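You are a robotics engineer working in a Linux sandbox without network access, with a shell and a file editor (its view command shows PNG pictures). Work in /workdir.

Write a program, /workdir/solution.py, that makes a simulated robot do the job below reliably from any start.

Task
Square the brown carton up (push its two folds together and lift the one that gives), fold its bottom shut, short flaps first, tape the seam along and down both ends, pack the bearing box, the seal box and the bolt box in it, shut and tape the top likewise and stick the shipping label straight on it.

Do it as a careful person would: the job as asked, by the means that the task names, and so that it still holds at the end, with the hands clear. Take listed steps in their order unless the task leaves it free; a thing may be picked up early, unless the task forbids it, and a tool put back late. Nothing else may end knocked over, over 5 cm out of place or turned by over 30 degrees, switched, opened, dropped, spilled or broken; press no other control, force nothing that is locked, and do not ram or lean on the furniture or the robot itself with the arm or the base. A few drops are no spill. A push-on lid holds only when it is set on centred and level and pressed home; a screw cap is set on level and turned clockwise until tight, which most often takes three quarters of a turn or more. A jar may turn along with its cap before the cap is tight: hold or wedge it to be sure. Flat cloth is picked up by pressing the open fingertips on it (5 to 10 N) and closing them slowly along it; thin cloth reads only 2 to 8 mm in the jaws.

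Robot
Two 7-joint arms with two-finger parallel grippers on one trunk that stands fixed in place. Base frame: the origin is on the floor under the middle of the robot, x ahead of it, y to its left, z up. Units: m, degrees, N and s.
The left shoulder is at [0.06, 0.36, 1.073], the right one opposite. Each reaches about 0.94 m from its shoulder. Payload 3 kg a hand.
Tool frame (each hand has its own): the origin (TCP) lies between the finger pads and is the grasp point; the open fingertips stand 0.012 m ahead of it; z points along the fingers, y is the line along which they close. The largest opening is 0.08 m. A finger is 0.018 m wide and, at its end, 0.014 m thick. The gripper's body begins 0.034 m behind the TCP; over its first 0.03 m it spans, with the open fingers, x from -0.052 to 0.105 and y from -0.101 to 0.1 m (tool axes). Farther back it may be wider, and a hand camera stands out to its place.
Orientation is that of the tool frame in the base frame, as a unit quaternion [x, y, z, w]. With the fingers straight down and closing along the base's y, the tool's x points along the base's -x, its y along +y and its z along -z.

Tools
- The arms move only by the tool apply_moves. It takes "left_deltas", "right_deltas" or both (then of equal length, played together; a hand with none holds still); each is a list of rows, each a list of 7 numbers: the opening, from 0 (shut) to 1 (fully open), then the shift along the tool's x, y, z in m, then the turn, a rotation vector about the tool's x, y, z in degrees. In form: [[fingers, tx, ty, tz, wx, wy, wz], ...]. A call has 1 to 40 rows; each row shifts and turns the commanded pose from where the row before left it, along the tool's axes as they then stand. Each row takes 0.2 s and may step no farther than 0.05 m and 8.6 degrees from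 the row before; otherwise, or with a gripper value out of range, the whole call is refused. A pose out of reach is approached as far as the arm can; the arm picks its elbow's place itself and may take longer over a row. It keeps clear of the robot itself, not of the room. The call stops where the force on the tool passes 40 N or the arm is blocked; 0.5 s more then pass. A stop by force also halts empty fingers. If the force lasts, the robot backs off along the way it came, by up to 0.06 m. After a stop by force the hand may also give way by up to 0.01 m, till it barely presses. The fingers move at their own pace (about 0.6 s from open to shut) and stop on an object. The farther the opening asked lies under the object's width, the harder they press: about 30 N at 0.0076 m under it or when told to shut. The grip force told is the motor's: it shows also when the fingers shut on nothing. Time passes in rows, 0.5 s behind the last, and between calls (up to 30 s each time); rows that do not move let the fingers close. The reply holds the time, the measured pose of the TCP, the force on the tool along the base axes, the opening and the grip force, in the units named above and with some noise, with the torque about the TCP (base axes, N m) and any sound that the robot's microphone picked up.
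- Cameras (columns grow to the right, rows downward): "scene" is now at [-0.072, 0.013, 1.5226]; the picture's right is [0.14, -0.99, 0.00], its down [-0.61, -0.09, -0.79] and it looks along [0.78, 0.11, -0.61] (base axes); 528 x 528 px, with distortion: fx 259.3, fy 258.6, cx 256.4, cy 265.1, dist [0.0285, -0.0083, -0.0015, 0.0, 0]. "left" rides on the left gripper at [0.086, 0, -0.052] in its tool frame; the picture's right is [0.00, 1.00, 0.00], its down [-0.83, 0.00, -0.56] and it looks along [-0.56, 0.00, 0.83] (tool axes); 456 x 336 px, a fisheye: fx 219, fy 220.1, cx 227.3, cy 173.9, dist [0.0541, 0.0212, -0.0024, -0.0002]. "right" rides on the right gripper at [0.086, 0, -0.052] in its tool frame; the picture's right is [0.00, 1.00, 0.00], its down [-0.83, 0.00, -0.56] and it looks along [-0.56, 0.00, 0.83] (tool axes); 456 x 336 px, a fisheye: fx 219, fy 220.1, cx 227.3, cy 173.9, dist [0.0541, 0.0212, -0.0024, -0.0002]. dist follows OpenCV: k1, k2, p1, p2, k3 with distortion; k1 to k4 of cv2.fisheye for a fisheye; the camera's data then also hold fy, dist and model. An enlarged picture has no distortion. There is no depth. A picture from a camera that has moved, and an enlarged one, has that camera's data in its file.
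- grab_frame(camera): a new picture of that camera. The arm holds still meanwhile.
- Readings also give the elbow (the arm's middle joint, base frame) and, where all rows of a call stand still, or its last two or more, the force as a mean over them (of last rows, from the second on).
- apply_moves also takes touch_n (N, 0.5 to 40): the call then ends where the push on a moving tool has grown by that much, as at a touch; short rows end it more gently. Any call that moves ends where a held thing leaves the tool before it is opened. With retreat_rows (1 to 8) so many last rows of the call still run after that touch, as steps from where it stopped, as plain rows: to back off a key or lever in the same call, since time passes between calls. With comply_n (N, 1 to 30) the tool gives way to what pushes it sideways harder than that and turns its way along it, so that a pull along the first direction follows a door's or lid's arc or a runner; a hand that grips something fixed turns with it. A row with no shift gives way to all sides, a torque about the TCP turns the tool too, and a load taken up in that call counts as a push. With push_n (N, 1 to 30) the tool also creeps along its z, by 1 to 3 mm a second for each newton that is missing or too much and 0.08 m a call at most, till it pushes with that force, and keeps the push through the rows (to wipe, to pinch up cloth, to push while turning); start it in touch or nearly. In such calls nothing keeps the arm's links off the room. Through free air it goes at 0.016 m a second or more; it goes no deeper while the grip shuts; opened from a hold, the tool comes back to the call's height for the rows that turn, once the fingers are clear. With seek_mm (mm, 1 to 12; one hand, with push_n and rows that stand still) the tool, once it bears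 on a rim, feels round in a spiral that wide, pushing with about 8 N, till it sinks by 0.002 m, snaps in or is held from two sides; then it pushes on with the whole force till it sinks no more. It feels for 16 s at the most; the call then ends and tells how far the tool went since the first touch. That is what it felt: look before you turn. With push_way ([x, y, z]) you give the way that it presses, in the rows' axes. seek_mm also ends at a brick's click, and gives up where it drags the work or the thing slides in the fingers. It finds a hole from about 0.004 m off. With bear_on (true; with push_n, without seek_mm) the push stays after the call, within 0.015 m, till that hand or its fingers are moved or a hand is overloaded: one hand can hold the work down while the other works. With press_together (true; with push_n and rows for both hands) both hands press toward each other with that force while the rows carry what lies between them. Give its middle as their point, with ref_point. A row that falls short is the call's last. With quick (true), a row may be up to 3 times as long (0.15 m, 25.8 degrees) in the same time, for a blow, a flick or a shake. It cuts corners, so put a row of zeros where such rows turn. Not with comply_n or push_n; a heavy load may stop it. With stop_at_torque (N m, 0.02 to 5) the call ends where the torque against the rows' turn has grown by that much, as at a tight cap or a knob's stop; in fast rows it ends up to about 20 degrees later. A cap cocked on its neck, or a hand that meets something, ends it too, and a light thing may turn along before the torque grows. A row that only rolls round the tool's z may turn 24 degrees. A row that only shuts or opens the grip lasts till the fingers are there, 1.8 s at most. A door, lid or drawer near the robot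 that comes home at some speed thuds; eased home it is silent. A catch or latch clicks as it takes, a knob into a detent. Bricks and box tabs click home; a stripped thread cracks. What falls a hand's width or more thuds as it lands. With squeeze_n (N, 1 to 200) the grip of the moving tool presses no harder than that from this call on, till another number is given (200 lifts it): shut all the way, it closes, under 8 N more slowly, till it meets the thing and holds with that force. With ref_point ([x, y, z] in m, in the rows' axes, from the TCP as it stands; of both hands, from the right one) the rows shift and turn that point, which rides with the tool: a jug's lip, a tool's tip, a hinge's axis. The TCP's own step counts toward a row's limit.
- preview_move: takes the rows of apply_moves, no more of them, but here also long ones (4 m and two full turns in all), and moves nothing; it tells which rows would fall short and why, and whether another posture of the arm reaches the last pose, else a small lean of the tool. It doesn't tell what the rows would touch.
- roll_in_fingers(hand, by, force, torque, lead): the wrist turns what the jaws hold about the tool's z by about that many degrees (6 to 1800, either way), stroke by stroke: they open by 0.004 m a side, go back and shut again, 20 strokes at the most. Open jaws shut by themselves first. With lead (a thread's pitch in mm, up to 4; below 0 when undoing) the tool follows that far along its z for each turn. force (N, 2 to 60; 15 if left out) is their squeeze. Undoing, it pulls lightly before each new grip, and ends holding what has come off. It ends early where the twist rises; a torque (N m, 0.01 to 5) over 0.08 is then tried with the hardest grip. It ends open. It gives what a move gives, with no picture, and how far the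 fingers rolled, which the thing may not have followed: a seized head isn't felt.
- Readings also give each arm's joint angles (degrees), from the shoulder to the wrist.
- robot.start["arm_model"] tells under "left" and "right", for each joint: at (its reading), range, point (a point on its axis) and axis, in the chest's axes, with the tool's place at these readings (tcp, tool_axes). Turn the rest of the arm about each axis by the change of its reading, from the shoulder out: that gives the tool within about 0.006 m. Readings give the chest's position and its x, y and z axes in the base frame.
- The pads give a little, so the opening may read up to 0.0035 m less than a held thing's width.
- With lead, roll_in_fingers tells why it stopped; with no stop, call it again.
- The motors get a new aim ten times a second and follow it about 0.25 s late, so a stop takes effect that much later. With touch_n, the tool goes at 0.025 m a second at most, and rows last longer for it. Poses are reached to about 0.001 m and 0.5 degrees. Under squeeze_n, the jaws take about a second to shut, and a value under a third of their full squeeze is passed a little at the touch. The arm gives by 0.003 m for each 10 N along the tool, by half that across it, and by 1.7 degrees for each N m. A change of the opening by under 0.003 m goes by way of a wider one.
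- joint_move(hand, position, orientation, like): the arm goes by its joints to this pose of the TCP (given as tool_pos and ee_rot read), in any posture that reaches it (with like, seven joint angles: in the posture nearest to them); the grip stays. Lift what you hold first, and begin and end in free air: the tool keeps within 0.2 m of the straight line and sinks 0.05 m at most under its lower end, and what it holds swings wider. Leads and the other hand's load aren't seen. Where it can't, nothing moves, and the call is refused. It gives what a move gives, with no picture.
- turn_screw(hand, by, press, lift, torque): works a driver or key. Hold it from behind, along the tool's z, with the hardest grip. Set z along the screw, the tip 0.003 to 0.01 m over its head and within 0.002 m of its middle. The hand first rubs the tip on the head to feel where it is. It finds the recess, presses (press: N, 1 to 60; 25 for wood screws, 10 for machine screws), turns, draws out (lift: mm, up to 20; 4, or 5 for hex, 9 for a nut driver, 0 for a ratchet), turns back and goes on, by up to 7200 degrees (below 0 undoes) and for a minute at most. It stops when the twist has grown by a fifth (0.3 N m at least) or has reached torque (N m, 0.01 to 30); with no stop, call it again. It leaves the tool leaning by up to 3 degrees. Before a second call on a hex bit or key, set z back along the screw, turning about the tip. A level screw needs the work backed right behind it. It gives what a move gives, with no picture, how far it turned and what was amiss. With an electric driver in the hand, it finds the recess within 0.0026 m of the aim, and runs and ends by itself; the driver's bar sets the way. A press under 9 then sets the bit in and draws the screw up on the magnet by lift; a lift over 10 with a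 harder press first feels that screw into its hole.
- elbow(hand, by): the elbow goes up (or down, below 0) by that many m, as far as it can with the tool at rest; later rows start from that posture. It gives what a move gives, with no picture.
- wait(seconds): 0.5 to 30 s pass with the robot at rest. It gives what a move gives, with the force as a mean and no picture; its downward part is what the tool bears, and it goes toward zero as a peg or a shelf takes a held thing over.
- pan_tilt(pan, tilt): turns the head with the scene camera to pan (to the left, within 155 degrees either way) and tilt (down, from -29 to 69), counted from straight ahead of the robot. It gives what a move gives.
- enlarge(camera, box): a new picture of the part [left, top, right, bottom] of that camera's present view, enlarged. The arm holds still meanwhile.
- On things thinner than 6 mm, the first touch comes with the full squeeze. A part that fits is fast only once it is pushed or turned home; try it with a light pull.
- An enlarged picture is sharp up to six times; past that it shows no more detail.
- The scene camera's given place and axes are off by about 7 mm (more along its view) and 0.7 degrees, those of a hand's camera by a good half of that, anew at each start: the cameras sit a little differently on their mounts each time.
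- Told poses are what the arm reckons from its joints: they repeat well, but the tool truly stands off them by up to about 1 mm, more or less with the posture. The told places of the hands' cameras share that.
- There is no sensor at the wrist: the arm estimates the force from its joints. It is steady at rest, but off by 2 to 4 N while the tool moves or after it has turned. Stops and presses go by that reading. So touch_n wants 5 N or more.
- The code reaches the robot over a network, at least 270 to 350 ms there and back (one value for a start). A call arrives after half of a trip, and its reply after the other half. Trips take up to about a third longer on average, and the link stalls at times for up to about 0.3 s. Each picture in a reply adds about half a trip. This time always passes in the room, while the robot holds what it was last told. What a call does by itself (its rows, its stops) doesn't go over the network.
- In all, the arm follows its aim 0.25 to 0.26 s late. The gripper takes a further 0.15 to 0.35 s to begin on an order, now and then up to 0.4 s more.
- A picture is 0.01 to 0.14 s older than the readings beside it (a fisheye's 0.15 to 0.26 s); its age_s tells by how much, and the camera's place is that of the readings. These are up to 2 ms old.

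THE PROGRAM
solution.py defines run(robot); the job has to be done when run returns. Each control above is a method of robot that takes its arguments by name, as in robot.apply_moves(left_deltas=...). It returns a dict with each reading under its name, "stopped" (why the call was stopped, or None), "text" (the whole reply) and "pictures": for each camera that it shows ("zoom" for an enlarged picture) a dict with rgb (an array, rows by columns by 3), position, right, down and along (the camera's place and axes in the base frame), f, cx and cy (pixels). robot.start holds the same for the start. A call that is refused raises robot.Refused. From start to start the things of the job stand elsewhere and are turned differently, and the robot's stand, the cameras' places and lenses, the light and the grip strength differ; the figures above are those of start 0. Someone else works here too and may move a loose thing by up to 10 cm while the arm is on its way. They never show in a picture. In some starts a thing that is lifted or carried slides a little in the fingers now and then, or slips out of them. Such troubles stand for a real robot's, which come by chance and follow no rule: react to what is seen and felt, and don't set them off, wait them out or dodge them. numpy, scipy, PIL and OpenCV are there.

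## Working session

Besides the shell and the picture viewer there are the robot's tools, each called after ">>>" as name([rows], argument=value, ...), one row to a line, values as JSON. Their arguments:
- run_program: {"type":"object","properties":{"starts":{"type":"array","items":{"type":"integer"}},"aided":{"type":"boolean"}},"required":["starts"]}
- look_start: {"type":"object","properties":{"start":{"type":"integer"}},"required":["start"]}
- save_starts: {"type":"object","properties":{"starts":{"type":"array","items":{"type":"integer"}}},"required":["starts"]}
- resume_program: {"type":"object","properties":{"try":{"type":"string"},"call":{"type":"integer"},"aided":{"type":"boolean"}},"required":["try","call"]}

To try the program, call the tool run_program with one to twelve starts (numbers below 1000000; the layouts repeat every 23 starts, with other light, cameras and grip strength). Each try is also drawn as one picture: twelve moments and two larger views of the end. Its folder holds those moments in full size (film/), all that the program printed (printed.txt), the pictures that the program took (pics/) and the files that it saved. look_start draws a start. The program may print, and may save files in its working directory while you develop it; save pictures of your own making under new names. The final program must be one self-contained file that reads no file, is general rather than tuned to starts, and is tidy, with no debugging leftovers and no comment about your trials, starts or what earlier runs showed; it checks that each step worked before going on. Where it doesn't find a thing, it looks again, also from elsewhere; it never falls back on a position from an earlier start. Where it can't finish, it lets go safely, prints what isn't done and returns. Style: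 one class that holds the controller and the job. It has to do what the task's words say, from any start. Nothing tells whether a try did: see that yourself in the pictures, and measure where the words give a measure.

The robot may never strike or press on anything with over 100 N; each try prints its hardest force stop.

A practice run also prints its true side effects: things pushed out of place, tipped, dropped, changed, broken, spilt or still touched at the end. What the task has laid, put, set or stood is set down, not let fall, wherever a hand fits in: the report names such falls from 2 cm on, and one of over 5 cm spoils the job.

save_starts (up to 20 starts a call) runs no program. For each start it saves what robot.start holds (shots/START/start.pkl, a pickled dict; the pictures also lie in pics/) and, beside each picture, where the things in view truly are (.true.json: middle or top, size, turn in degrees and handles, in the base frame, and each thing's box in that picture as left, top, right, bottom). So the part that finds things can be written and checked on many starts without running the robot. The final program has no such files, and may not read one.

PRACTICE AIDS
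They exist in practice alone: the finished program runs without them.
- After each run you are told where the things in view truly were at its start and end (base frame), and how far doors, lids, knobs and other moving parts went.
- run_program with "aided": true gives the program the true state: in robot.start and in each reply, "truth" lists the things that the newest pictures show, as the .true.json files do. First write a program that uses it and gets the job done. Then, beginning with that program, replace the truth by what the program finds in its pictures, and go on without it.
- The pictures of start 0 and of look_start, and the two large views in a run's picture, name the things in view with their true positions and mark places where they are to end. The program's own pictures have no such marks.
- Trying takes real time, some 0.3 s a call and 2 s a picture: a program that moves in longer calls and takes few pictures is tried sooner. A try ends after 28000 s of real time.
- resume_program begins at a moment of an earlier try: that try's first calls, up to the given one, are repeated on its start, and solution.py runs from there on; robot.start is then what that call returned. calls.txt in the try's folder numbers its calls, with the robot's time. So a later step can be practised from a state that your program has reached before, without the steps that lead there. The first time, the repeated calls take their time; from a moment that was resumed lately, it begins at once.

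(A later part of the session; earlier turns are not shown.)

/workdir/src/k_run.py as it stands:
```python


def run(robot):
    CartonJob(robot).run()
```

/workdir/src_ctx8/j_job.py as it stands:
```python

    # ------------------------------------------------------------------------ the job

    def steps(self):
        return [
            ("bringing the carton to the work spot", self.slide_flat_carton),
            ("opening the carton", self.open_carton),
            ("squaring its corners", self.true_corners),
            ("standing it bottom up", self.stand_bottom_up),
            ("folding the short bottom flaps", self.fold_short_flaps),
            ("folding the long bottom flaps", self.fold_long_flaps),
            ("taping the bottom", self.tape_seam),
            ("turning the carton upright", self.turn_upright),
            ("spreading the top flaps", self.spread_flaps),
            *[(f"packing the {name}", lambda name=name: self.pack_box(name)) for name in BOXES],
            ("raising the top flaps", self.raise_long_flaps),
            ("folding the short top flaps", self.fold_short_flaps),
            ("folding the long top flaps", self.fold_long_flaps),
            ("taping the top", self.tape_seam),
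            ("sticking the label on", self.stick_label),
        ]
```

View /tmp/m.png

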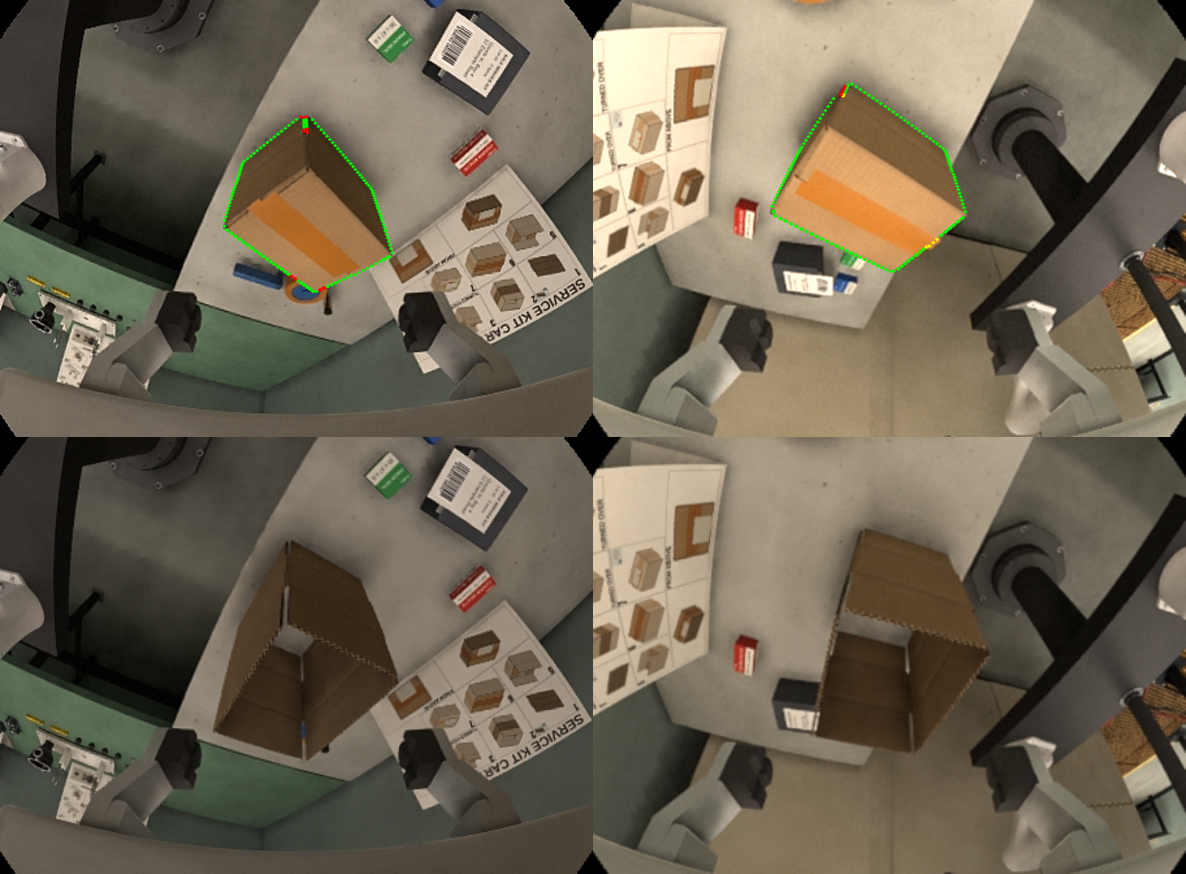

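```bash
cd /workdir && wc -l src/*.py && ls runs | tail -8 && cat build.py | head -60
```

```text
  255 src/a_head.py
   64 src/b_arm.py
  319 src/c_vision.py
  176 src/d_ctrl.py
  206 src/e_see.py
  219 src/f_carton.py
  107 src/g_tape.py
  128 src/h_pack.py
   68 src/i_label.py
   32 src/j_job.py
    4 src/k_run.py
  128 src/z_dev.py
 1706 total
062_start0
062_start3
062_start4
062_start5
063_start23
063_start5
063_start6
063_start7
#!/usr/bin/env python3
"""build.py [--from TRY STEP] [--to STEP] [--exp file] [--dev file] [--final] [--nosave] [--quiet]: puts src/ together as solution.py"""
import sys, glob, base64, re, py_compile
a=sys.argv[1:]; opt=lambda k,n=1:a[a.index(k)+1:a.index(k)+1+n] if k in a else None
src=''.join(open(f).read() for f in sorted(glob.glob('/workdir/src/[a-j]_*.py')))
if '--final' in a: src+=open('/workdir/src/k_run.py').read()
else:
    state,first='',0
    if opt('--from',2):
        t,first=opt('--from',2); d=glob.glob(f'/workdir/runs/{t}*' if '_' in t else f'/workdir/runs/{int(t):03d}_*')[0]; f=glob.glob(f'{d}/state_{first}_*.pkl')[0]
        state=base64.b64encode(open(f,'rb').read()).decode(); tt=float(f.split('_')[-1][:-4])
        calls=[l.split() for l in open(d+'/calls.txt') if re.match(r'\s*\d+ ',l)]
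        n=min(calls,key=lambda c:abs(float(c[1])-tt)); print('resume',d.split('/')[-1],'call',n)
    if opt('--first'): first=opt('--first')[0]
    src+=open('/workdir/src/'+(opt('--dev') or ['z_dev.py'])[0]).read()
    src+=f"STATE={state!r}\nFIRST,LAST={first},{(opt('--to') or [99])[0]}\nSAVE={'--nosave' not in a}\nVERBOSE={'--quiet' not in a}\n"
    if opt('--exp'): src+=open(opt('--exp')[0]).read()
open('/workdir/solution.py','w').write(src); py_compile.compile('/workdir/solution.py',doraise=True)
```

```bash
cd /workdir && cat src/a_head.py src/d_ctrl.py
```

```text
"""Set up, tape, pack, shut and label a carton with a two-armed robot.

Lengths are in metres and angles in degrees, in the robot's base frame.  A pose is a pair of
a position and a matrix whose columns are the tool's axes.  The carton's `bearing` is the
direction across its seam: 0 when the seam runs from left to right, 90 when it runs ahead.
"""
import contextlib
import heapq
import itertools
import math
from functools import lru_cache, partial

import cv2
import numpy as np
from scipy.ndimage import binary_closing, binary_fill_holes
from scipy.spatial.transform import Rotation

X, Y, Z = np.eye(3)
HANDS = ("left", "right")
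CAMERAS = (*HANDS, "scene")
ATTEMPTS = 7

# The bench: its height, how far left the arms and how near a box may go, and where the carton is worked on.
TABLE = 0.74
BENCH_DEPTH, BENCH_SPAN = (0.5, 1.02), (-0.6, 0.6)
LEFT_LIMIT, NEAREST_PLACE = 0.50, 0.59
FULL_STRETCH = 0.712
WORK_SPOT = np.array([0.66, -0.06, 0.0])
PACKING_SPOT = np.array([0.648, -0.052, 0.0])
TAPING_BEARING = 60.0

# The carton, measured between its folds, and the height of its upper long flaps' hinges.
LENGTH, WIDTH, HEIGHT, FLAP, BOARD = 0.21, 0.15, 0.101, 0.075, 0.0036
SHORT_FLAP_DROP, SLOT = 0.004, 0.003
RIM_BOTTOM_UP, RIM_UPRIGHT = 0.9165, 0.8435
CREASE_TIME = 12.0

# What is packed, from the bottom of the pile up: length, width and height.
BOXES = {"bearing box": (0.056, 0.056, 0.024), "seal box": (0.052, 0.052, 0.020), "bolt box": (0.085, 0.045, 0.034)}
PILE_OFFSET, HOVER = 0.008, 0.95

# The label and its feeder, in axes at the label's middle: x from its free end to the feeder's back.
LABEL_LENGTH, LABEL_WIDTH, LABEL_HEIGHT = 0.114, 0.076, 0.815
STRIP, PINCH_DEPTH, LABEL_OFFSET = LABEL_LENGTH / 3, 0.015, 0.035
FEEDER_OFFSET, FEEDER_SIZE = 0.026, (0.118, 0.120, 0.075)

# The hand: fingertip ahead of the tool point, wrist behind it, half a finger's width, its thickness, the full opening.
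TIP, WRIST, HALF_FINGER, PAD, SPAN = 0.012, 0.207, 0.009, 0.014, 0.08

# The forearm as balls: how far each lies back from the wrist's joint, and aside along that joint's axis.
FOREARM_BALLS, FOREARM_RADIUS = ((0, 0), (0, 0.045), (0, 0.09), (0.07, 0.07), (0.14, 0.05), (0.2, 0)), 0.056

# The tape gun, in axes at its grasp point: x to its nose, z up as it lies on the table.
ROLLER, ROLLER_RADIUS = np.array([0.175, -0.033, 0.0]), 0.012
HANDLE, HANDLE_SIZE = np.array([-0.0545, 0.0, 0.0]), np.array([0.127, 0.021, 0.028])
HUB, HUB_RADIUS, HANDLE_HEIGHT = np.array([0.07, 0.026, 0.023]), 0.0367, 0.769
GUN_IN_TOOL = Rotation.from_euler("y", 173, degrees=True).as_matrix()
FIRST_WALL_LEAN, LAST_WALL_LEAN = 57, -80

# Seeing: the mesh of a search, and the shares of an outline that make a good and a usable fit.
CELL, GOOD_FIT, FAIR_FIT = 0.003, 0.78, 0.6

# A lens without distortion, written as a fisheye: the series of the tangent.
PLAIN_LENS = (1 / 3, 2 / 15, 17 / 315, 62 / 2835)

# The carton's flaps: the near and the far long one, then the short ones.
LONG, SHORT = slice(0, 2), slice(2, 4)

# Arm postures that keep the joints off their stops and the arms apart through each step.
POSTURES = {
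    "park": ((10, 0, 10, 115, 0, 65, -45), (10, 15, 10, 95, 0, 70, -85)),
    "flat": ((8, 16, 13, 93, -4, 72, -67), (-5, 10, 15, 101, -3, 70, -78)),
    "tip": ((60, 7, -40, 118, 80, 35, -143), (91, 26, -93, 122, 91, 65, -151)),
    "short": ((13, 13, 3, 103, 45, 61, -6), (10, 10, -8, 105, 40, 68, -12)),
    "slide": (None, (10, 10, 15, 102, 0, 70, -100)),
    "long": ((-7, 28, 40, 81, -18, 77, -81), (81, 26, -87, 112, 60, 68, -94)),
    "turn": ((28, 50, -36, 64, 66, 100, -139), (62, -7, -51, 140, 77, 19, -118)),
    "spread": ((21, 26, 7, 97, 13, 51, -71), (10, 22, 10, 105, 4, 49, -70)),
}


# ---------------------------------------------------------------------------- geometry

def vec(*values):
    return np.array(values, float)


def unit(vector):
    return vector / np.linalg.norm(vector)


def sin(degrees):
    return math.sin(math.radians(degrees))


def cos(degrees):
    return math.cos(math.radians(degrees))


def heading(degrees):
    return vec(cos(degrees), sin(degrees), 0)


def rotation(axis, degrees):
    return Rotation.from_rotvec(unit(axis) * math.radians(degrees)).as_matrix()


def wrap(degrees, period=360.0):
    return (degrees + period / 2) % period - period / 2


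def at_height(point, height):
    return vec(point[0], point[1], height)


def shifted(pose, shift):
    return pose[0] + shift, pose[1]


def lifted(pose, height):
    return at_height(pose[0], height), pose[1]


def leaning(side, lean=0.0, up=Z):
    """Tool axes with the fingers against `up`, the camera toward `side` and the wrist leaning there."""
    z = -(side * sin(lean) + up * cos(lean))
    x = side * cos(lean) - up * sin(lean)
    return np.column_stack([x, np.cross(z, x), z])


def fingertips(point, axes, offset=0.0):
    """The pose that has the fingers' end faces on `point`, `offset` along tool x from their middle."""
    return point - axes @ vec(offset, 0, TIP), axes


def steps_between(start, goal, step, turn):
    angle = math.degrees(Rotation.from_matrix(start[1].T @ goal[1]).magnitude())
    return max(1, math.ceil(max(np.linalg.norm(goal[0] - start[0]) / step, angle / turn) - 1e-6))


def interpolate(start, goal, count):
    twist = Rotation.from_matrix(start[1].T @ goal[1]).as_rotvec()
    return [(start[0] + (goal[0] - start[0]) * k, start[1] @ Rotation.from_rotvec(twist * k).as_matrix())
            for k in np.arange(1, count + 1) / count]


def densify(way, step=0.03, turn=8.0):
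    path = way[:1]
    for start, goal in zip(way, way[1:]):
        path += interpolate(start, goal, steps_between(start, goal, step, turn))
    return path


def flap_axes(outward, fold, up=Z):
    """The direction from a flap's hinge to its edge, and its outer normal; it stands at fold 0."""
    return up * cos(fold) - outward * sin(fold), outward * cos(fold) + up * sin(fold)


def on_flap_edge(hinge, outward, fold, lean, press):
    """The fingers' end faces bearing down on a flap's edge, which pins the carton to the table."""
    along, normal = flap_axes(outward, fold)
    return fingertips(hinge + along * (FLAP - press) + normal * BOARD, leaning(outward, lean))


def on_flap_face(hinge, outward, fold, radius, axes, gap=0.0):
    """The shut fingertips against a flap's outer face, `radius` from its hinge."""
    along, normal = flap_axes(outward, fold)
    reach = HALF_FINGER * abs(axes[:, 0] @ normal) + PAD * abs(axes[:, 1] @ normal)
    return fingertips(hinge + along * radius + normal * (BOARD + gap + reach), axes)


def clamp(centre, across, half, pitch):
    """Both hands on opposite walls, `half` from the centre, the wrists pitched toward the robot."""
    up = Z * cos(pitch) + np.cross(Z, across) * sin(pitch)
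    return [fingertips(centre + side * half, leaning(side, 45, up), -HALF_FINGER) for side in (across, -across)]


def fold_pinch(middle, bearing, angle, press=None):
    """Both hands on the two outer folds of the carton while it is opened to `angle`.

    It rests on its lowest fold.  At first only the left fold is lifted, then the hands level out.
    """
    level = math.degrees(math.atan2(LENGTH * sin(angle), WIDTH + LENGTH * cos(angle)))
    roll = level * np.interp(angle, [12, 45], [0, 1])
    if press is None:
        press = np.interp(angle, [9, 25, 45], [0.012, 0.007, 0.003])
    side = heading(bearing + 90)
    left = (side * cos(angle - roll) + Z * sin(angle - roll)) * LENGTH
    right = (Z * sin(roll) - side * cos(roll)) * WIDTH
    lowest = at_height(middle - (left + right) / 2, TABLE + BOARD + np.interp(angle, [12, 45], [0, 0.004]))
    outside = unit(left - right) * (BOARD * sin(angle / 2) - 0.0005 - press)
    contact = vec(-HALF_FINGER, 0, np.interp(angle, [5, 30], [0.0045, 0]))
    poses = []
    for fold, axes in ((left + outside, leaning(side, np.interp(angle, [40, 110], [0, 25]))),
                       (right - outside, leaning(-side, np.interp(angle, [60, 110], [0, 10])))):
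        point = lowest + fold - axes @ contact
        poses.append((at_height(point, max(point[2], TABLE + TIP + 0.001)), axes))
    return poses


def block(centre, bearing, size):
    """An upright solid standing on the table: its middle, its axes and its half sizes."""
    return at_height(centre, TABLE + size[2] / 2), rotation(Z, bearing), np.array(size) / 2


def beam(start, end, radius):
    """A square solid round the line between two points."""
    along = unit(end - start)
    aside = unit(np.cross(along, Y))
    return ((start + end) / 2, np.column_stack([along, aside, np.cross(along, aside)]),
            vec(np.linalg.norm(end - start) / 2 + radius / 2, radius, radius))


def hand_blocks(pose, opening):
    """The solids of a hand: body, rear boss, camera, its bracket, the wrist and the fingers."""
    parts = [((0, 0, -0.067), (0.019, 0.1, 0.033)), ((-0.04, 0, -0.064), (0.012, 0.017, 0.018)),
             ((0.091, 0, -0.0675), (0.017, 0.012, 0.0165)), ((0.05, 0, -0.085), (0.03, 0.012, 0.012)),
             ((0, 0, -0.135), (0.044, 0.044, 0.03))]
    for side in (1, -1):
        parts += [((0, side * (opening + PAD) / 2, -0.004), (HALF_FINGER, PAD / 2, 0.016)),
                  ((0, side * (opening / 2 + 0.011), -0.027), (HALF_FINGER, 0.011, 0.007))]
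    return [(pose[0] + pose[1] @ middle, pose[1], np.array(half)) for middle, half in parts]


def swept(pose, opening, lifts):
    """The solids of a hand at several heights above a pose."""
    return [solid for lift in lifts for solid in hand_blocks(shifted(pose, Z * lift), opening)]


def clearance(solids, obstacles):
    """The least gap between two sets of solids, by separating axes; below zero where they overlap."""
    least = math.inf
    for (middle, axes, half), (other, other_axes, other_half) in itertools.product(solids, obstacles):
        if np.linalg.norm(other - middle) - np.linalg.norm(half) - np.linalg.norm(other_half) > min(least, 0.03):
            continue
        ways = np.vstack([axes.T, other_axes.T, np.cross(axes.T[:, None], other_axes.T).reshape(9, 3)])
        lengths = np.linalg.norm(ways, axis=1)
        ways = ways[lengths > 0.01] / lengths[lengths > 0.01, None]
        least = min(least, np.max(np.abs(ways @ (other - middle)) - np.abs(ways @ axes) @ half
                                  - np.abs(ways @ other_axes) @ other_half))
    return least


def shortest_route(start, onward, is_goal):
    """The cheapest chain of stops from a start to a goal; onward(*stop) lists the next ones with their costs."""
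    queue, reached = [(0.0, [start])], set()
    while queue:
        cost, route = heapq.heappop(queue)
        if route[-1] not in reached:
            reached.add(route[-1])
            if is_goal(*route[-1]):
                return route[1:]
            for extra, stop in onward(*route[-1]):
                heapq.heappush(queue, (cost + extra, [*route, stop]))
    return None


class CartonJob:
    """The controller of the two arms and their cameras, and the job that is done with them."""

    def __init__(self, robot):
        self.robot = robot
        self.state = robot.start
        self.models = robot.start["arm_model"]
        self.aim = {hand: self.measured(hand) for hand in HANDS}
        self.jaws = {hand: 1.0 for hand in HANDS}
        self.parked = set()
        self.heard = []
        self.carried = None
        self.mounts = {camera: np.zeros(6) for camera in CAMERAS}
        self.greys = {}
        self.views = []
        self.sighted = False
        self.doubted = np.zeros(3)
        self.centre, self.bearing, self.shear = WORK_SPOT.copy(), 0.0, 2.0
        self.lying, self.rim, self.folds = True, RIM_BOTTOM_UP, np.zeros(4)
        self.gun_rest = self.gun_hold = None
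        self.label = self.label_hold = None
        self.boxes = {}

    # ------------------------------------------------------------------------ motion

    def call(self, control, **arguments):
        """Use one of the robot's controls and keep its readings and the sounds that it heard."""
        try:
            reply = getattr(self.robot, control)(**arguments)
        except self.robot.Refused as refusal:
            raise RuntimeError(f"{control} was refused: {refusal}") from refusal
        if "left_tool_pos" in reply:
            self.state = reply
        for line in reply["text"].splitlines():
            if line.startswith("heard:"):
                self.heard += [sound.strip() for sound in line[len("heard:"):].split(",")]
        return reply

    def measured(self, hand):
        return np.array(self.state[hand + "_tool_pos"]), Rotation.from_quat(self.state[hand + "_ee_rot"]).as_matrix()

    def opening(self, hand):
        return self.state[hand + "_opening"]

    def give(self, hand):
        """How far a hand is held off its aim by what it touches."""
        return self.measured(hand)[0] - self.aim[hand][0]

    def row_to(self, hand, pose):
        """The row that takes a hand's aim to a pose, rounded as the robot rounds it so that no error adds up."""
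        point, axes = self.aim[hand]
        shift = np.round(axes.T @ (pose[0] - point), 4)
        turn = np.round(Rotation.from_matrix(axes.T @ pose[1]).as_rotvec(degrees=True), 1)
        self.aim[hand] = point + axes @ shift, axes @ Rotation.from_rotvec(turn, degrees=True).as_matrix()
        return [self.jaws[hand], *shift.tolist(), *turn.tolist()]

    def move(self, left=None, right=None, step=0.04, turn=8.0, jaws=None, **options):
        """Lead one hand or both, in step with each other, through a pose or a list of poses."""
        ways = {hand: way if isinstance(way, list) else [way] for hand, way in zip(HANDS, (left, right)) if way}
        paths = {hand: [self.aim[hand]] for hand in ways}
        for goals in zip(*ways.values()):
            count = max(steps_between(paths[hand][-1], goal, step, turn) for hand, goal in zip(ways, goals))
            for hand, goal in zip(ways, goals):
                paths[hand] += interpolate(paths[hand][-1], goal, count)
        self.parked -= set(ways)
        if jaws is not None:
            self.jaws.update(dict.fromkeys(ways, jaws))
        for first in range(0, len(paths[next(iter(ways))]) - 1, 40):
            rows = {hand + "_deltas": [self.row_to(hand, pose) for pose in path[first + 1:first + 41]]
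                    for hand, path in paths.items()}
            reply = self.call("apply_moves", **rows, **options)
            if reply["stopped"] or "out of reach" in reply["text"]:
                self.aim = {hand: self.measured(hand) for hand in HANDS}
                if "touch_n" in options and "as much as was asked" in reply["text"]:
                    return
                raise RuntimeError(reply["stopped"] or "a pose was out of reach")

    def move_both(self, *pairs, **options):
        self.move([pair[0] for pair in pairs], [pair[1] for pair in pairs], **options)

    def grip(self, hand, jaws):
        self.jaws[hand] = jaws
        self.call("apply_moves", **{hand + "_deltas": [[jaws, 0, 0, 0, 0, 0, 0]]})
        return self.opening(hand)

    def swing_to(self, hand, pose, posture):
        """Take a hand through free air to a pose, by its joints and into a posture near the given one."""
        if posture is None:
            raise RuntimeError("a pose is out of reach")
        self.parked.discard(hand)
        reply = self.call("joint_move", hand=hand, position=pose[0].tolist(),
                          orientation=Rotation.from_matrix(pose[1]).as_quat().tolist(),
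                          like=[float(angle) for angle in posture])
        if reply["stopped"]:
            self.aim = {hand: self.measured(hand) for hand in HANDS}
            raise RuntimeError(reply["stopped"])
        self.aim[hand] = pose

    def begin(self, step, left=None, right=None, height=0.19):
        """Bring the hands high above the first poses of a step, in the postures that suit it, and glance at the carton."""
        hovers = {hand: lifted(pose, self.rim + height) for hand, pose in zip(HANDS, (left, right)) if pose}
        for hand, hover in hovers.items():
            aside = Y * (0.1 if hand == "left" else -0.1) * (len(hovers) - 1)
            self.swing_to(hand, shifted(hover, aside), POSTURES[step][HANDS.index(hand)])
        if len(hovers) == 2:
            self.move(**hovers)
        self.confirm("carton", "scene", self.carton_shape())

    def plan(self, hand, way, obstacles=()):
        """The posture in which to begin a way, and the joints' margin along it."""
        chest, axes = np.array(self.state["chest position"]), np.array(self.state["chest axes"])
        path = [(axes @ (point - chest), axes @ tool) for point, tool in densify(way)]
        solids = [(axes @ (middle - chest), axes @ sides, half) for middle, sides, half in obstacles]
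        return best_posture(self.models[hand], path, np.array(self.state[hand + "_joint angles"]), solids)

    def stretch(self, hand, pose):
        """How far from its shoulder the wrist of an arm would be at a pose."""
        shoulder = np.array(self.state["chest position"]) + self.models[hand]["point"][0]
        to_shoulder = shoulder - (pose[0] - pose[1][:, 2] * WRIST)
        along = to_shoulder @ pose[1][:, 2]
        return math.hypot(along, math.sqrt(to_shoulder @ to_shoulder - along ** 2) - 0.088)

    def in_reach(self, hand, pose):
        """A pose, drawn back toward the robot as far as the arm needs it."""
        poses = [shifted(pose, -X * back) for back in np.arange(0, 0.2, 0.01)]
        return next((pose for pose in poses if self.stretch(hand, pose) < FULL_STRETCH - 0.015), poses[-1])

    def park(self, *hands):
        """Raise the hands clear of the carton and take them to where their cameras overlook it."""
        hands = [hand for hand in hands or HANDS if hand not in self.parked]
        low = {hand: self.in_reach(hand, lifted(self.aim[hand], self.rim + 0.17)) for hand in hands
               if self.aim[hand][0][2] < self.rim + 0.16}
        if low:
            self.move(**low)
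        for hand in hands:
            side, distance = (heading(120), 0.19) if hand == "left" else (heading(-72), 0.17)
            self.swing_to(hand, (at_height(WORK_SPOT + side * distance, self.rim + 0.25), leaning(side, 8)),
                          POSTURES["park"][HANDS.index(hand)])
            self.sighted = False
        wide = {hand: self.aim[hand] for hand in hands if self.jaws[hand] < 1}
        if wide:
            self.move(**wide, jaws=1.0)
        self.parked.update(hands)

    def stand_aside(self):
        """Take the parked right hand out of the left arm's way."""
        self.move(right=shifted(self.aim["right"], vec(-0.15, -0.15, 0)))

    def withdraw(self, hands):
        """Set down what is carried, let go and take the hands clear."""
        carried, self.carried = self.carried, None
        with contextlib.suppress(RuntimeError):
            if carried and self.opening(carried[0]) > 0.01:
                carried[1]()
        for hand in set(hands) - self.parked:
            with contextlib.suppress(RuntimeError):
                self.grip(hand, min(1.0, self.opening(hand) / SPAN + 0.15))
                self.move(**{hand: shifted(self.aim[hand], (Z - self.aim[hand][1][:, 2]) * 0.02)}, step=0.01)
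        with contextlib.suppress(RuntimeError):
            self.park(*hands)
        self.sighted = False

    def persist(self, name, done, action, hands=HANDS):
        """Repeat an action until its check passes, withdrawing after each setback."""
        for attempts_left in range(ATTEMPTS, -1, -1):
            try:
                if done():
                    return
                if attempts_left:
                    action()
            except RuntimeError as setback:
                print(f"Setback in {name}: {setback}")
                self.withdraw(hands)
        raise RuntimeError(f"{name} has not worked")
```

```bash
cd /workdir && cat src/g_tape.py
```

```text
    # ------------------------------------------------------------------------ tape

    def gun_at(self, along, rise, lean):
        """The pose that has the gun's roller over the seam, `along` from its middle, `rise` over the rim."""
        top, across, seam = self.carton_axes()
        nose = rotation(across, lean) @ -Z
        gun_axes = np.column_stack([nose, np.cross(nose, across), -across])
        hold_point, hold_axes = self.gun_hold
        axes = gun_axes @ hold_axes.T
        return top + seam * along + Z * rise - gun_axes @ ROLLER - axes @ hold_point, axes

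    def gun_way_up(self):
        """From just above the table to upright beside the carton, rolled first so that it cannot droop."""
        return [(WORK_SPOT + vec(x, y, z), self.gun_at(0, 0, lean)[1])
                for x, y, z, lean in ((0.04, -0.26, 1.03, -90), (0.06, -0.22, 1.08, -45), (0.08, -0.18, 1.08, 0))]

    def take_gun(self):
        point, bearing = self.find_gun()
        grasp = (point, rotation(Z, bearing) @ GUN_IN_TOOL.T)
        self.gun_hold = (np.zeros(3), GUN_IN_TOOL)
        way = [shifted(grasp, Z * 0.22), grasp, shifted(grasp, Z * 0.1), *self.gun_way_up(),
               self.gun_at(-0.135, -0.045, FIRST_WALL_LEAN), self.gun_at(-0.098, 0.012, -10), self.gun_at(0, 0.012, 0),
               self.gun_at(0.1, 0.012, -30), self.gun_at(0.12, -0.005, LAST_WALL_LEAN),
               self.gun_at(0.115, -0.045, LAST_WALL_LEAN)]
        self.swing_to("right", way[0], self.plan("right", way)[0])
        self.move(right=shifted(grasp, Z * 0.08), jaws=0.8)
        self.confirm("tape gun", "right", gun_shape(point, rotation(Z, bearing)))
        self.move(right=grasp, step=0.015)
        if not 0.018 < self.grip("right", 0.0) < 0.028:
            raise RuntimeError("the tape gun's handle is not in the hand")
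        self.gun_rest = self.gun_rest or (point, rotation(Z, bearing))
        self.carried = ("right", self.put_gun_back)
        self.move(right=[shifted(grasp, Z * lift) for lift in (0.005, 0.02, 0.1)], step=0.01)
        self.move(right=self.gun_way_up(), step=0.02, turn=6)
        self.follow_gun()

    def follow_gun(self):
        """Allow for it if the gun has slid in the fingers."""
        point, axes = self.gun_in_hand()
        if np.linalg.norm(point - self.gun_hold[0] + (axes - self.gun_hold[1]) @ ROLLER) > 0.006:
            self.gun_hold = (point, axes)

    def put_gun_back(self):
        hold_point, hold_axes = self.gun_hold
        axes = self.gun_rest[1] @ hold_axes.T
        rest = (self.gun_rest[0] - axes @ hold_point, axes)
        self.move(right=[shifted(self.aim["right"], Z * 0.12), *self.gun_way_up()[1::-1], shifted(rest, Z * 0.1),
                         shifted(rest, Z * 0.02)], step=0.02, turn=6)
        self.move(right=shifted(rest, Z * 0.002), step=0.005)
        self.grip("right", 0.7)
        self.carried = self.gun_rest = None
        self.move(right=shifted(rest, Z * 0.1))

    def roll_tape(self, *stations):
        """Lead the gun slowly through stations (along, rise, lean), and give the sounds that it makes."""
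        self.heard = []
        self.move(right=[self.gun_at(*station) for station in stations], step=0.002, turn=2)
        return self.heard

    def press_tape_on(self, station, inward):
        """Press the roller on bit by bit until the tape takes or it bears firmly; gives the shift that keeps it so."""
        _, _, along = self.carton_axes()
        for depth in np.arange(-0.0095, 0.0135, 0.0015):
            sounds = self.roll_tape(vec(*station) + vec(*inward, 0) * depth)
            give = -self.give("right") @ (along * inward[0] + Z * inward[1])
            if "rip" in sounds or give > 0.003:
                return vec(*inward, 0) * (depth + min(0.002, 0.004 - give))
        raise RuntimeError("the tape does not take")

    def tape_seam(self):
        """Shut the long flaps, hold them, and lay one strip up one end, along the seam and down the other.

        The roller is eased off at both corners, where it would catch on the flaps' edges.
        """
        self.fold_long_flaps()
        both, self.folds = self.aim["left"], np.full(4, 90.0)
        self.find_carton(["right"])
        self.persist("taking the tape gun", lambda: self.carried, self.take_gun, ["right"])
        self.move(left=both)
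        top, across, along = self.carton_axes()
        wall, lid = LENGTH / 2 + BOARD + ROLLER_RADIUS, BOARD + ROLLER_RADIUS
        lean = FIRST_WALL_LEAN
        self.move(right=[self.gun_at(-wall - 0.025, 0.03, 25), self.gun_at(-wall - 0.017, -0.042, lean)])
        shift = self.press_tape_on((-wall, -0.042, lean), (1, 0))
        self.roll_tape(shift + (-wall, -0.042, lean), shift + (-wall, -0.004, lean))
        self.move(right=[self.gun_at(*shift + (-wall - 0.011, -0.002, lean)), self.gun_at(-wall - 0.006, lid + 0.004, 20),
                         self.gun_at(-0.108, lid + 0.011, 0), self.gun_at(-0.098, lid + 0.011, -10)], step=0.005, turn=4)
        shift = self.press_tape_on((-0.098, lid, -10), (0, -1))
        self.roll_tape(shift + (-0.098, lid, -10), shift + (-0.05, lid, -10), shift + (0, lid, 0))
        far = fingertips(top + across * 0.062 + Z * (BOARD - 0.009), leaning(across, 35), HALF_FINGER)
        self.move(left=[shifted(both, Z * 0.025 + along * 0.02), shifted(both, Z * 0.05 + along * 0.03 + across * 0.12),
                        shifted(far, across * 0.13 + Z * 0.1), shifted(far, across * 0.02 + Z * 0.03)])
        self.move(left=far, step=0.008, jaws=1.0)
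        self.roll_tape(shift + (0.02, lid, -15), shift + (0.098, lid, -30))
        lean = LAST_WALL_LEAN
        self.move(right=[self.gun_at(*shift + (0.104, lid + 0.011, -35)), self.gun_at(wall + 0.009, lid + 0.002, -55),
                         self.gun_at(wall + 0.011, -0.003, lean)], step=0.005, turn=4)
        shift = self.press_tape_on((wall, -0.003, lean), (-1, 0))
        self.roll_tape(shift + (wall, -0.003, lean), shift + (wall, -0.038, lean))
        for lean in range(-52, -20, 3):
            if "snap" in self.roll_tape(shift + (wall, -0.032, lean)):
                break
        self.move(right=self.gun_at(wall + 0.04, -0.032, -40), step=0.02)
        self.move(left=shifted(far, across * 0.04 + Z * 0.06))
        self.put_gun_back()
        self.folds = np.full(4, 90.0)
```

```bash
cd /workdir && cat src/e_see.py src/j_job.py src/k_run.py
```

```text
    # ------------------------------------------------------------------------ seeing

    def screens(self, camera):
        """The parts of the arms that may hide something from a camera."""
        solids = []
        for hand in HANDS:
            point, axes = self.measured(hand)
            parts = hand_blocks((point, axes), self.opening(hand))
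            wrist, elbow = point - axes[:, 2] * WRIST, np.array(self.state[hand + "_elbow"])
            solids += parts[-4:] if hand == camera else [*parts, beam(wrist, elbow, 0.09)]
        return [(middle, axes, half + 0.003) for middle, axes, half in solids]

    def view(self, camera):
        """A new picture, sorted by colours: of a hand's camera, or of the middle of the head's."""
        if camera in HANDS:
            picture = self.call("grab_frame", camera=camera)["pictures"][camera]
            rows, columns = np.indices(picture["rgb"].shape[:2])
            aside, down = columns - picture["cx"], rows - picture["cy"]
            field = (np.hypot(aside, down) < 245) & (down < 158 - 0.0012 * aside ** 2)
        else:
            picture = self.call("enlarge", camera=camera, box=[174, 174, 354, 354])["pictures"]["zoom"]
            field = np.ones(picture["rgb"].shape[:2])
        view = {"position": np.array(picture["position"]), "centre": vec(picture["cx"], picture["cy"]),
                "axes": np.column_stack([picture["right"], picture["down"], picture["along"]]),
                "focal": vec(picture["f"], picture.get("fy", picture["f"])),
                "dist": picture["dist"] if camera in HANDS else PLAIN_LENS,
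                "rgb": np.float32(picture["rgb"]), "field": np.float32(field), "screens": self.screens(camera)}
        if camera not in self.greys:
            self.greys[camera] = bench_grey(view)
        return dict(remounted(view, self.mounts[camera]), **colour_layers(view, self.greys[camera]))

    def calibrate(self):
        """Measure how the cameras sit on their mounts, from many views of the flat carton."""
        def scene(x, y, bearing, *errors):
            mounts = dict(zip(CAMERAS, np.reshape(errors, (3, 6))))
            return [remounted(view, mounts[camera]) for camera, view in views], lying_shape(x, y, bearing, 2)

        self.call("pan_tilt", pan=-5, tilt=44)
        self.park()
        views = [(camera, self.view(camera)) for camera in CAMERAS]
        for left, right, height in ((65, -165, 1.0), (110, -110, 0.94), (165, -65, 1.0)):
            self.move(*[(at_height(WORK_SPOT + heading(azimuth) * 0.16, height), leaning(heading(azimuth), 5))
                        for azimuth in (left, right)])
            views += [(hand, self.view(hand)) for hand in HANDS]
        spread = np.repeat([0.003, 0.007, 0.003, 0.007, 0.007, 0.012], 3)
        place = search_lying([view for camera, view in views if camera in HANDS], 2)
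        values, agreement = fit_outline(scene, "carton", (*place, *np.zeros(18)),
                                        (0.02, 0.02, 5, *spread), (0.02, 0.012, 0.008, 0.005, 0.003, 0.003), 0.012)
        if agreement < GOOD_FIT:
            raise RuntimeError("the views of the carton do not agree")
        self.mounts = dict(zip(CAMERAS, values[3:].reshape(3, 6)))

    def find(self, name, hands, make_out):
        """Make a thing out from where the hands are or, failing that, from places round about."""
        home = {hand: self.aim[hand] for hand in hands}
        for shift in (None, vec(-0.07, 0, 0.03), vec(0, 0.08, -0.02), vec(0, -0.08, -0.02)):
            if shift is not None:
                self.move(**{hand: shifted(pose, shift) for hand, pose in home.items()})
            self.views = [self.view(hand) for hand in hands]
            values, agreement = make_out(self.views)
            if shift is not None:
                self.move(**home)
            if agreement > FAIR_FIT:
                return values
        raise RuntimeError(f"the {name} is not to be seen")

    def confirm(self, name, camera, solids):
        """Glance at a thing before touching it, unless it has been doubted and then seen again at this place."""
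        def scene(x, y):
            return views, [(middle + (x, y, 0), axes, half) for middle, axes, half in solids]

        if np.linalg.norm(solids[0][0] - self.doubted) < 0.005:
            return
        views = [self.view(camera)]
        shift, agreement = fit_outline(scene, name, (0, 0), (0.01, 0.01), (0.008, 0.005, 0.004), 0.005)
        if agreement < 0.45 or np.linalg.norm(shift) > 0.01:
            self.doubted = solids[0][0]
            raise RuntimeError(f"the {name} has moved")

    def carton_shape(self):
        if self.lying:
            return lying_shape(*self.centre[:2], self.bearing, self.shear)
        return standing_shape(self.rim, *self.centre[:2], self.bearing, self.shear, *self.folds)

    def find_lying_carton(self):
        self.park()
        x, y, self.bearing, self.shear = self.find("carton", HANDS, lambda views: make_out_lying(views, self.shear))
        self.centre = vec(x, y, 0)

    def find_carton(self, hands=HANDS):
        """Find the standing carton and its flaps, unless the hands have stayed parked since the last time."""
        self.park(*hands)
        if not self.sighted:
            x, y, self.bearing, self.shear, *folds = self.find(
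                "carton", hands, lambda views: make_out_standing(views, self.rim, self.folds))
            self.centre, self.folds, self.sighted = vec(x, y, 0), np.array(folds), True

    def overlook(self, hand):
        """Take a hand's camera over its side of the bench."""
        pose = (vec(0.70, 0.27 if hand == "left" else -0.36, TABLE + 0.32), leaning(-X, -12))
        self.swing_to(hand, pose, self.plan(hand, [pose])[0])

    def find_gun(self):
        """The tape gun's grasp point and bearing."""
        self.overlook("right")
        x, y, bearing = self.find("tape gun", ["right"], make_out_gun)
        return vec(x, y, HANDLE_HEIGHT), bearing

    def find_label(self):
        self.overlook("left")
        x, y, bearing = self.find("label", ["left"], make_out_label)
        self.label = (vec(x, y, LABEL_HEIGHT), bearing)

    def find_boxes(self, names):
        """Find the feeder by its label, and some boxes."""
        self.find_label()
        feeder, self.boxes = feeder_shape(*self.label[0][:2], self.label[1]), {}
        for name in names:
            x, y, bearing = self.find(name, ["left"], lambda views: make_out_box(hidden_by(feeder, views), name))
            self.boxes[name] = (vec(x, y, 0), bearing)

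    def gun_in_hand(self):
        """The held gun's grasp point and axes in the tool's frame, from the sides of its handle behind the fingers."""
        def in_tool(y, z, pitch, yaw):
            return vec(0, y, z), rotation(Y, pitch) @ rotation(Z, yaw) @ GUN_IN_TOOL

        def scene(*values):
            grasp, sides = in_tool(*values)
            return views, [(point + axes @ (grasp + sides @ HANDLE), axes @ sides, HANDLE_SIZE * (0.8, 0.5, 0.36))]

        point, axes = self.measured("right")
        views = [dict(self.view("right"), screens=[(point, axes, vec(0.026, 0.05, 0.012))])]
        values, agreement = fit_outline(scene, "tape gun", np.zeros(4), (0.003, 0.005, 8, 2),
                                        (0.012, 0.008, 0.005, 0.003, 0.002, 0.002), 0.002)
        if agreement < FAIR_FIT:
            raise RuntimeError("the tape gun does not sit in the hand")
        return in_tool(*values)

    def label_in_hand(self):
        """Where the label that hangs over the carton is pinched, and its axes there, in the tool's frame."""
        def in_tool(along, aside, twist):
            point, axes = self.label_hold
            return point + axes @ vec(along, aside, 0), axes @ rotation(Z, twist)

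        def make_out(views):
            def scene(along, aside, twist, droop):
                pinch, sides = in_tool(along, aside, twist)
                (middle, sides, half), hanging = hanging_shape(point + axes @ pinch, axes @ sides, droop)
                return hidden_by([(middle, sides, half + 0.012)], views), [hanging]

            return fit_outline(scene, "not carton", (0, 0, 0, 10), (0.005, 0.005, 8, 5), spacing=0.003)

        point, axes = self.measured("left")
        return in_tool(*self.find("held label", ["right"], make_out)[:3])

    # ------------------------------------------------------------------------ checks

    def is_square(self):
        self.find_lying_carton()
        return abs(self.shear - 90) < 3.5

    def stands(self, rim):
        """Whether the carton has been stood with its rim at this height, and is seen so."""
        if self.lying or self.rim != rim:
            return False
        self.find_carton()
        return True

    def stands_at(self, bearing, spot):
        self.find_carton()
        return abs(self.bearing - bearing) < 5 and np.linalg.norm(self.centre - spot) < 0.012

    def has_folds(self, flaps, least, most):
        self.find_carton()
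        return all(least < fold < most for fold in self.folds[flaps])

    def is_packed(self, name):
        """Whether a box's colour shows through the carton's opening."""
        self.find_carton()
        top, across, along = self.carton_axes()
        grid = np.stack(np.meshgrid(*[np.linspace(-0.48, 0.48, 60)] * 2), -1)
        return self.coverage(name, top + grid @ [along * LENGTH, across * WIDTH]) > 0.004

    def is_taped(self):
        """Whether tape shows on both sides of the seam and down both ends."""
        self.find_carton()
        top, across, along = self.carton_axes()
        end = along * (LENGTH / 2 + BOARD)
        runs = ((top + Z * BOARD - end * 0.9, top + Z * BOARD + end * 0.9),
                *[(top + side - Z * 0.005, top + side - Z * 0.03) for side in (end, -end)])
        return all(self.coverage("tape", np.linspace(*run, 20) + [[across * 0.008], [across * -0.008]]) > 0.7
                   for run in runs)

    def is_labelled(self):
        """Whether the label lies flat and straight on the carton."""
        self.find_carton()
        end, bearing = self.label_spot()
        x, y, height = end - heading(bearing) * LABEL_LENGTH / 2
        values, agreement = fit_outline(lambda *values: (self.views, label_shape(*values, height)), "label",
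                                        (x, y, bearing), (0.01, 0.01, 8), spacing=0.004)
        return agreement > FAIR_FIT and abs(values[2] - bearing) < 10

    def coverage(self, colour, points):
        """The share of some points that show a colour, in the best of the last views."""
        return max(np.mean(sample(view[colour], project(view, points)) > 0.8) for view in self.views)

    # ------------------------------------------------------------------------ the job

    def steps(self):
        """Each step of the job: its name, the check that it is done, and its action."""
        def shutting(end):
            return [(f"folding the short {end} flaps", lambda: self.has_folds(SHORT, 35, 120), self.fold_short_flaps),
                    (f"shutting and taping the {end}", self.is_taped, self.tape_seam)]

        return [
            ("calibrating the cameras", lambda: self.mounts["left"].any(), self.calibrate),
            ("setting the carton up", lambda: self.stands(RIM_BOTTOM_UP), self.stand_bottom_up),
            *shutting("bottom"),
            ("turning the carton upright", lambda: self.stands(RIM_UPRIGHT), self.turn_upright),
            *[("spreading the top flaps", partial(self.has_folds, flaps, -90, -28), partial(self.spread_flaps, flaps))
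              for flaps in (SHORT, LONG)],
            *[(f"packing the {name}", partial(self.is_packed, name), partial(self.pack_box, name)) for name in BOXES],
            ("raising the long top flaps", lambda: self.has_folds(LONG, -26, 30), self.raise_long_flaps),
            *shutting("top"),
            ("sticking the label on", self.is_labelled, self.stick_label),
        ]

    def run(self):
        steps = self.steps()
        for index, step in enumerate(steps):
            try:
                self.persist(*step)
            except RuntimeError:
                self.withdraw(HANDS)
                print("Not done:", "; ".join(name for name, _, _ in steps[index:]))
                return
        print("The carton is packed, taped and labelled.")


def run(robot):
    CartonJob(robot).run()
```

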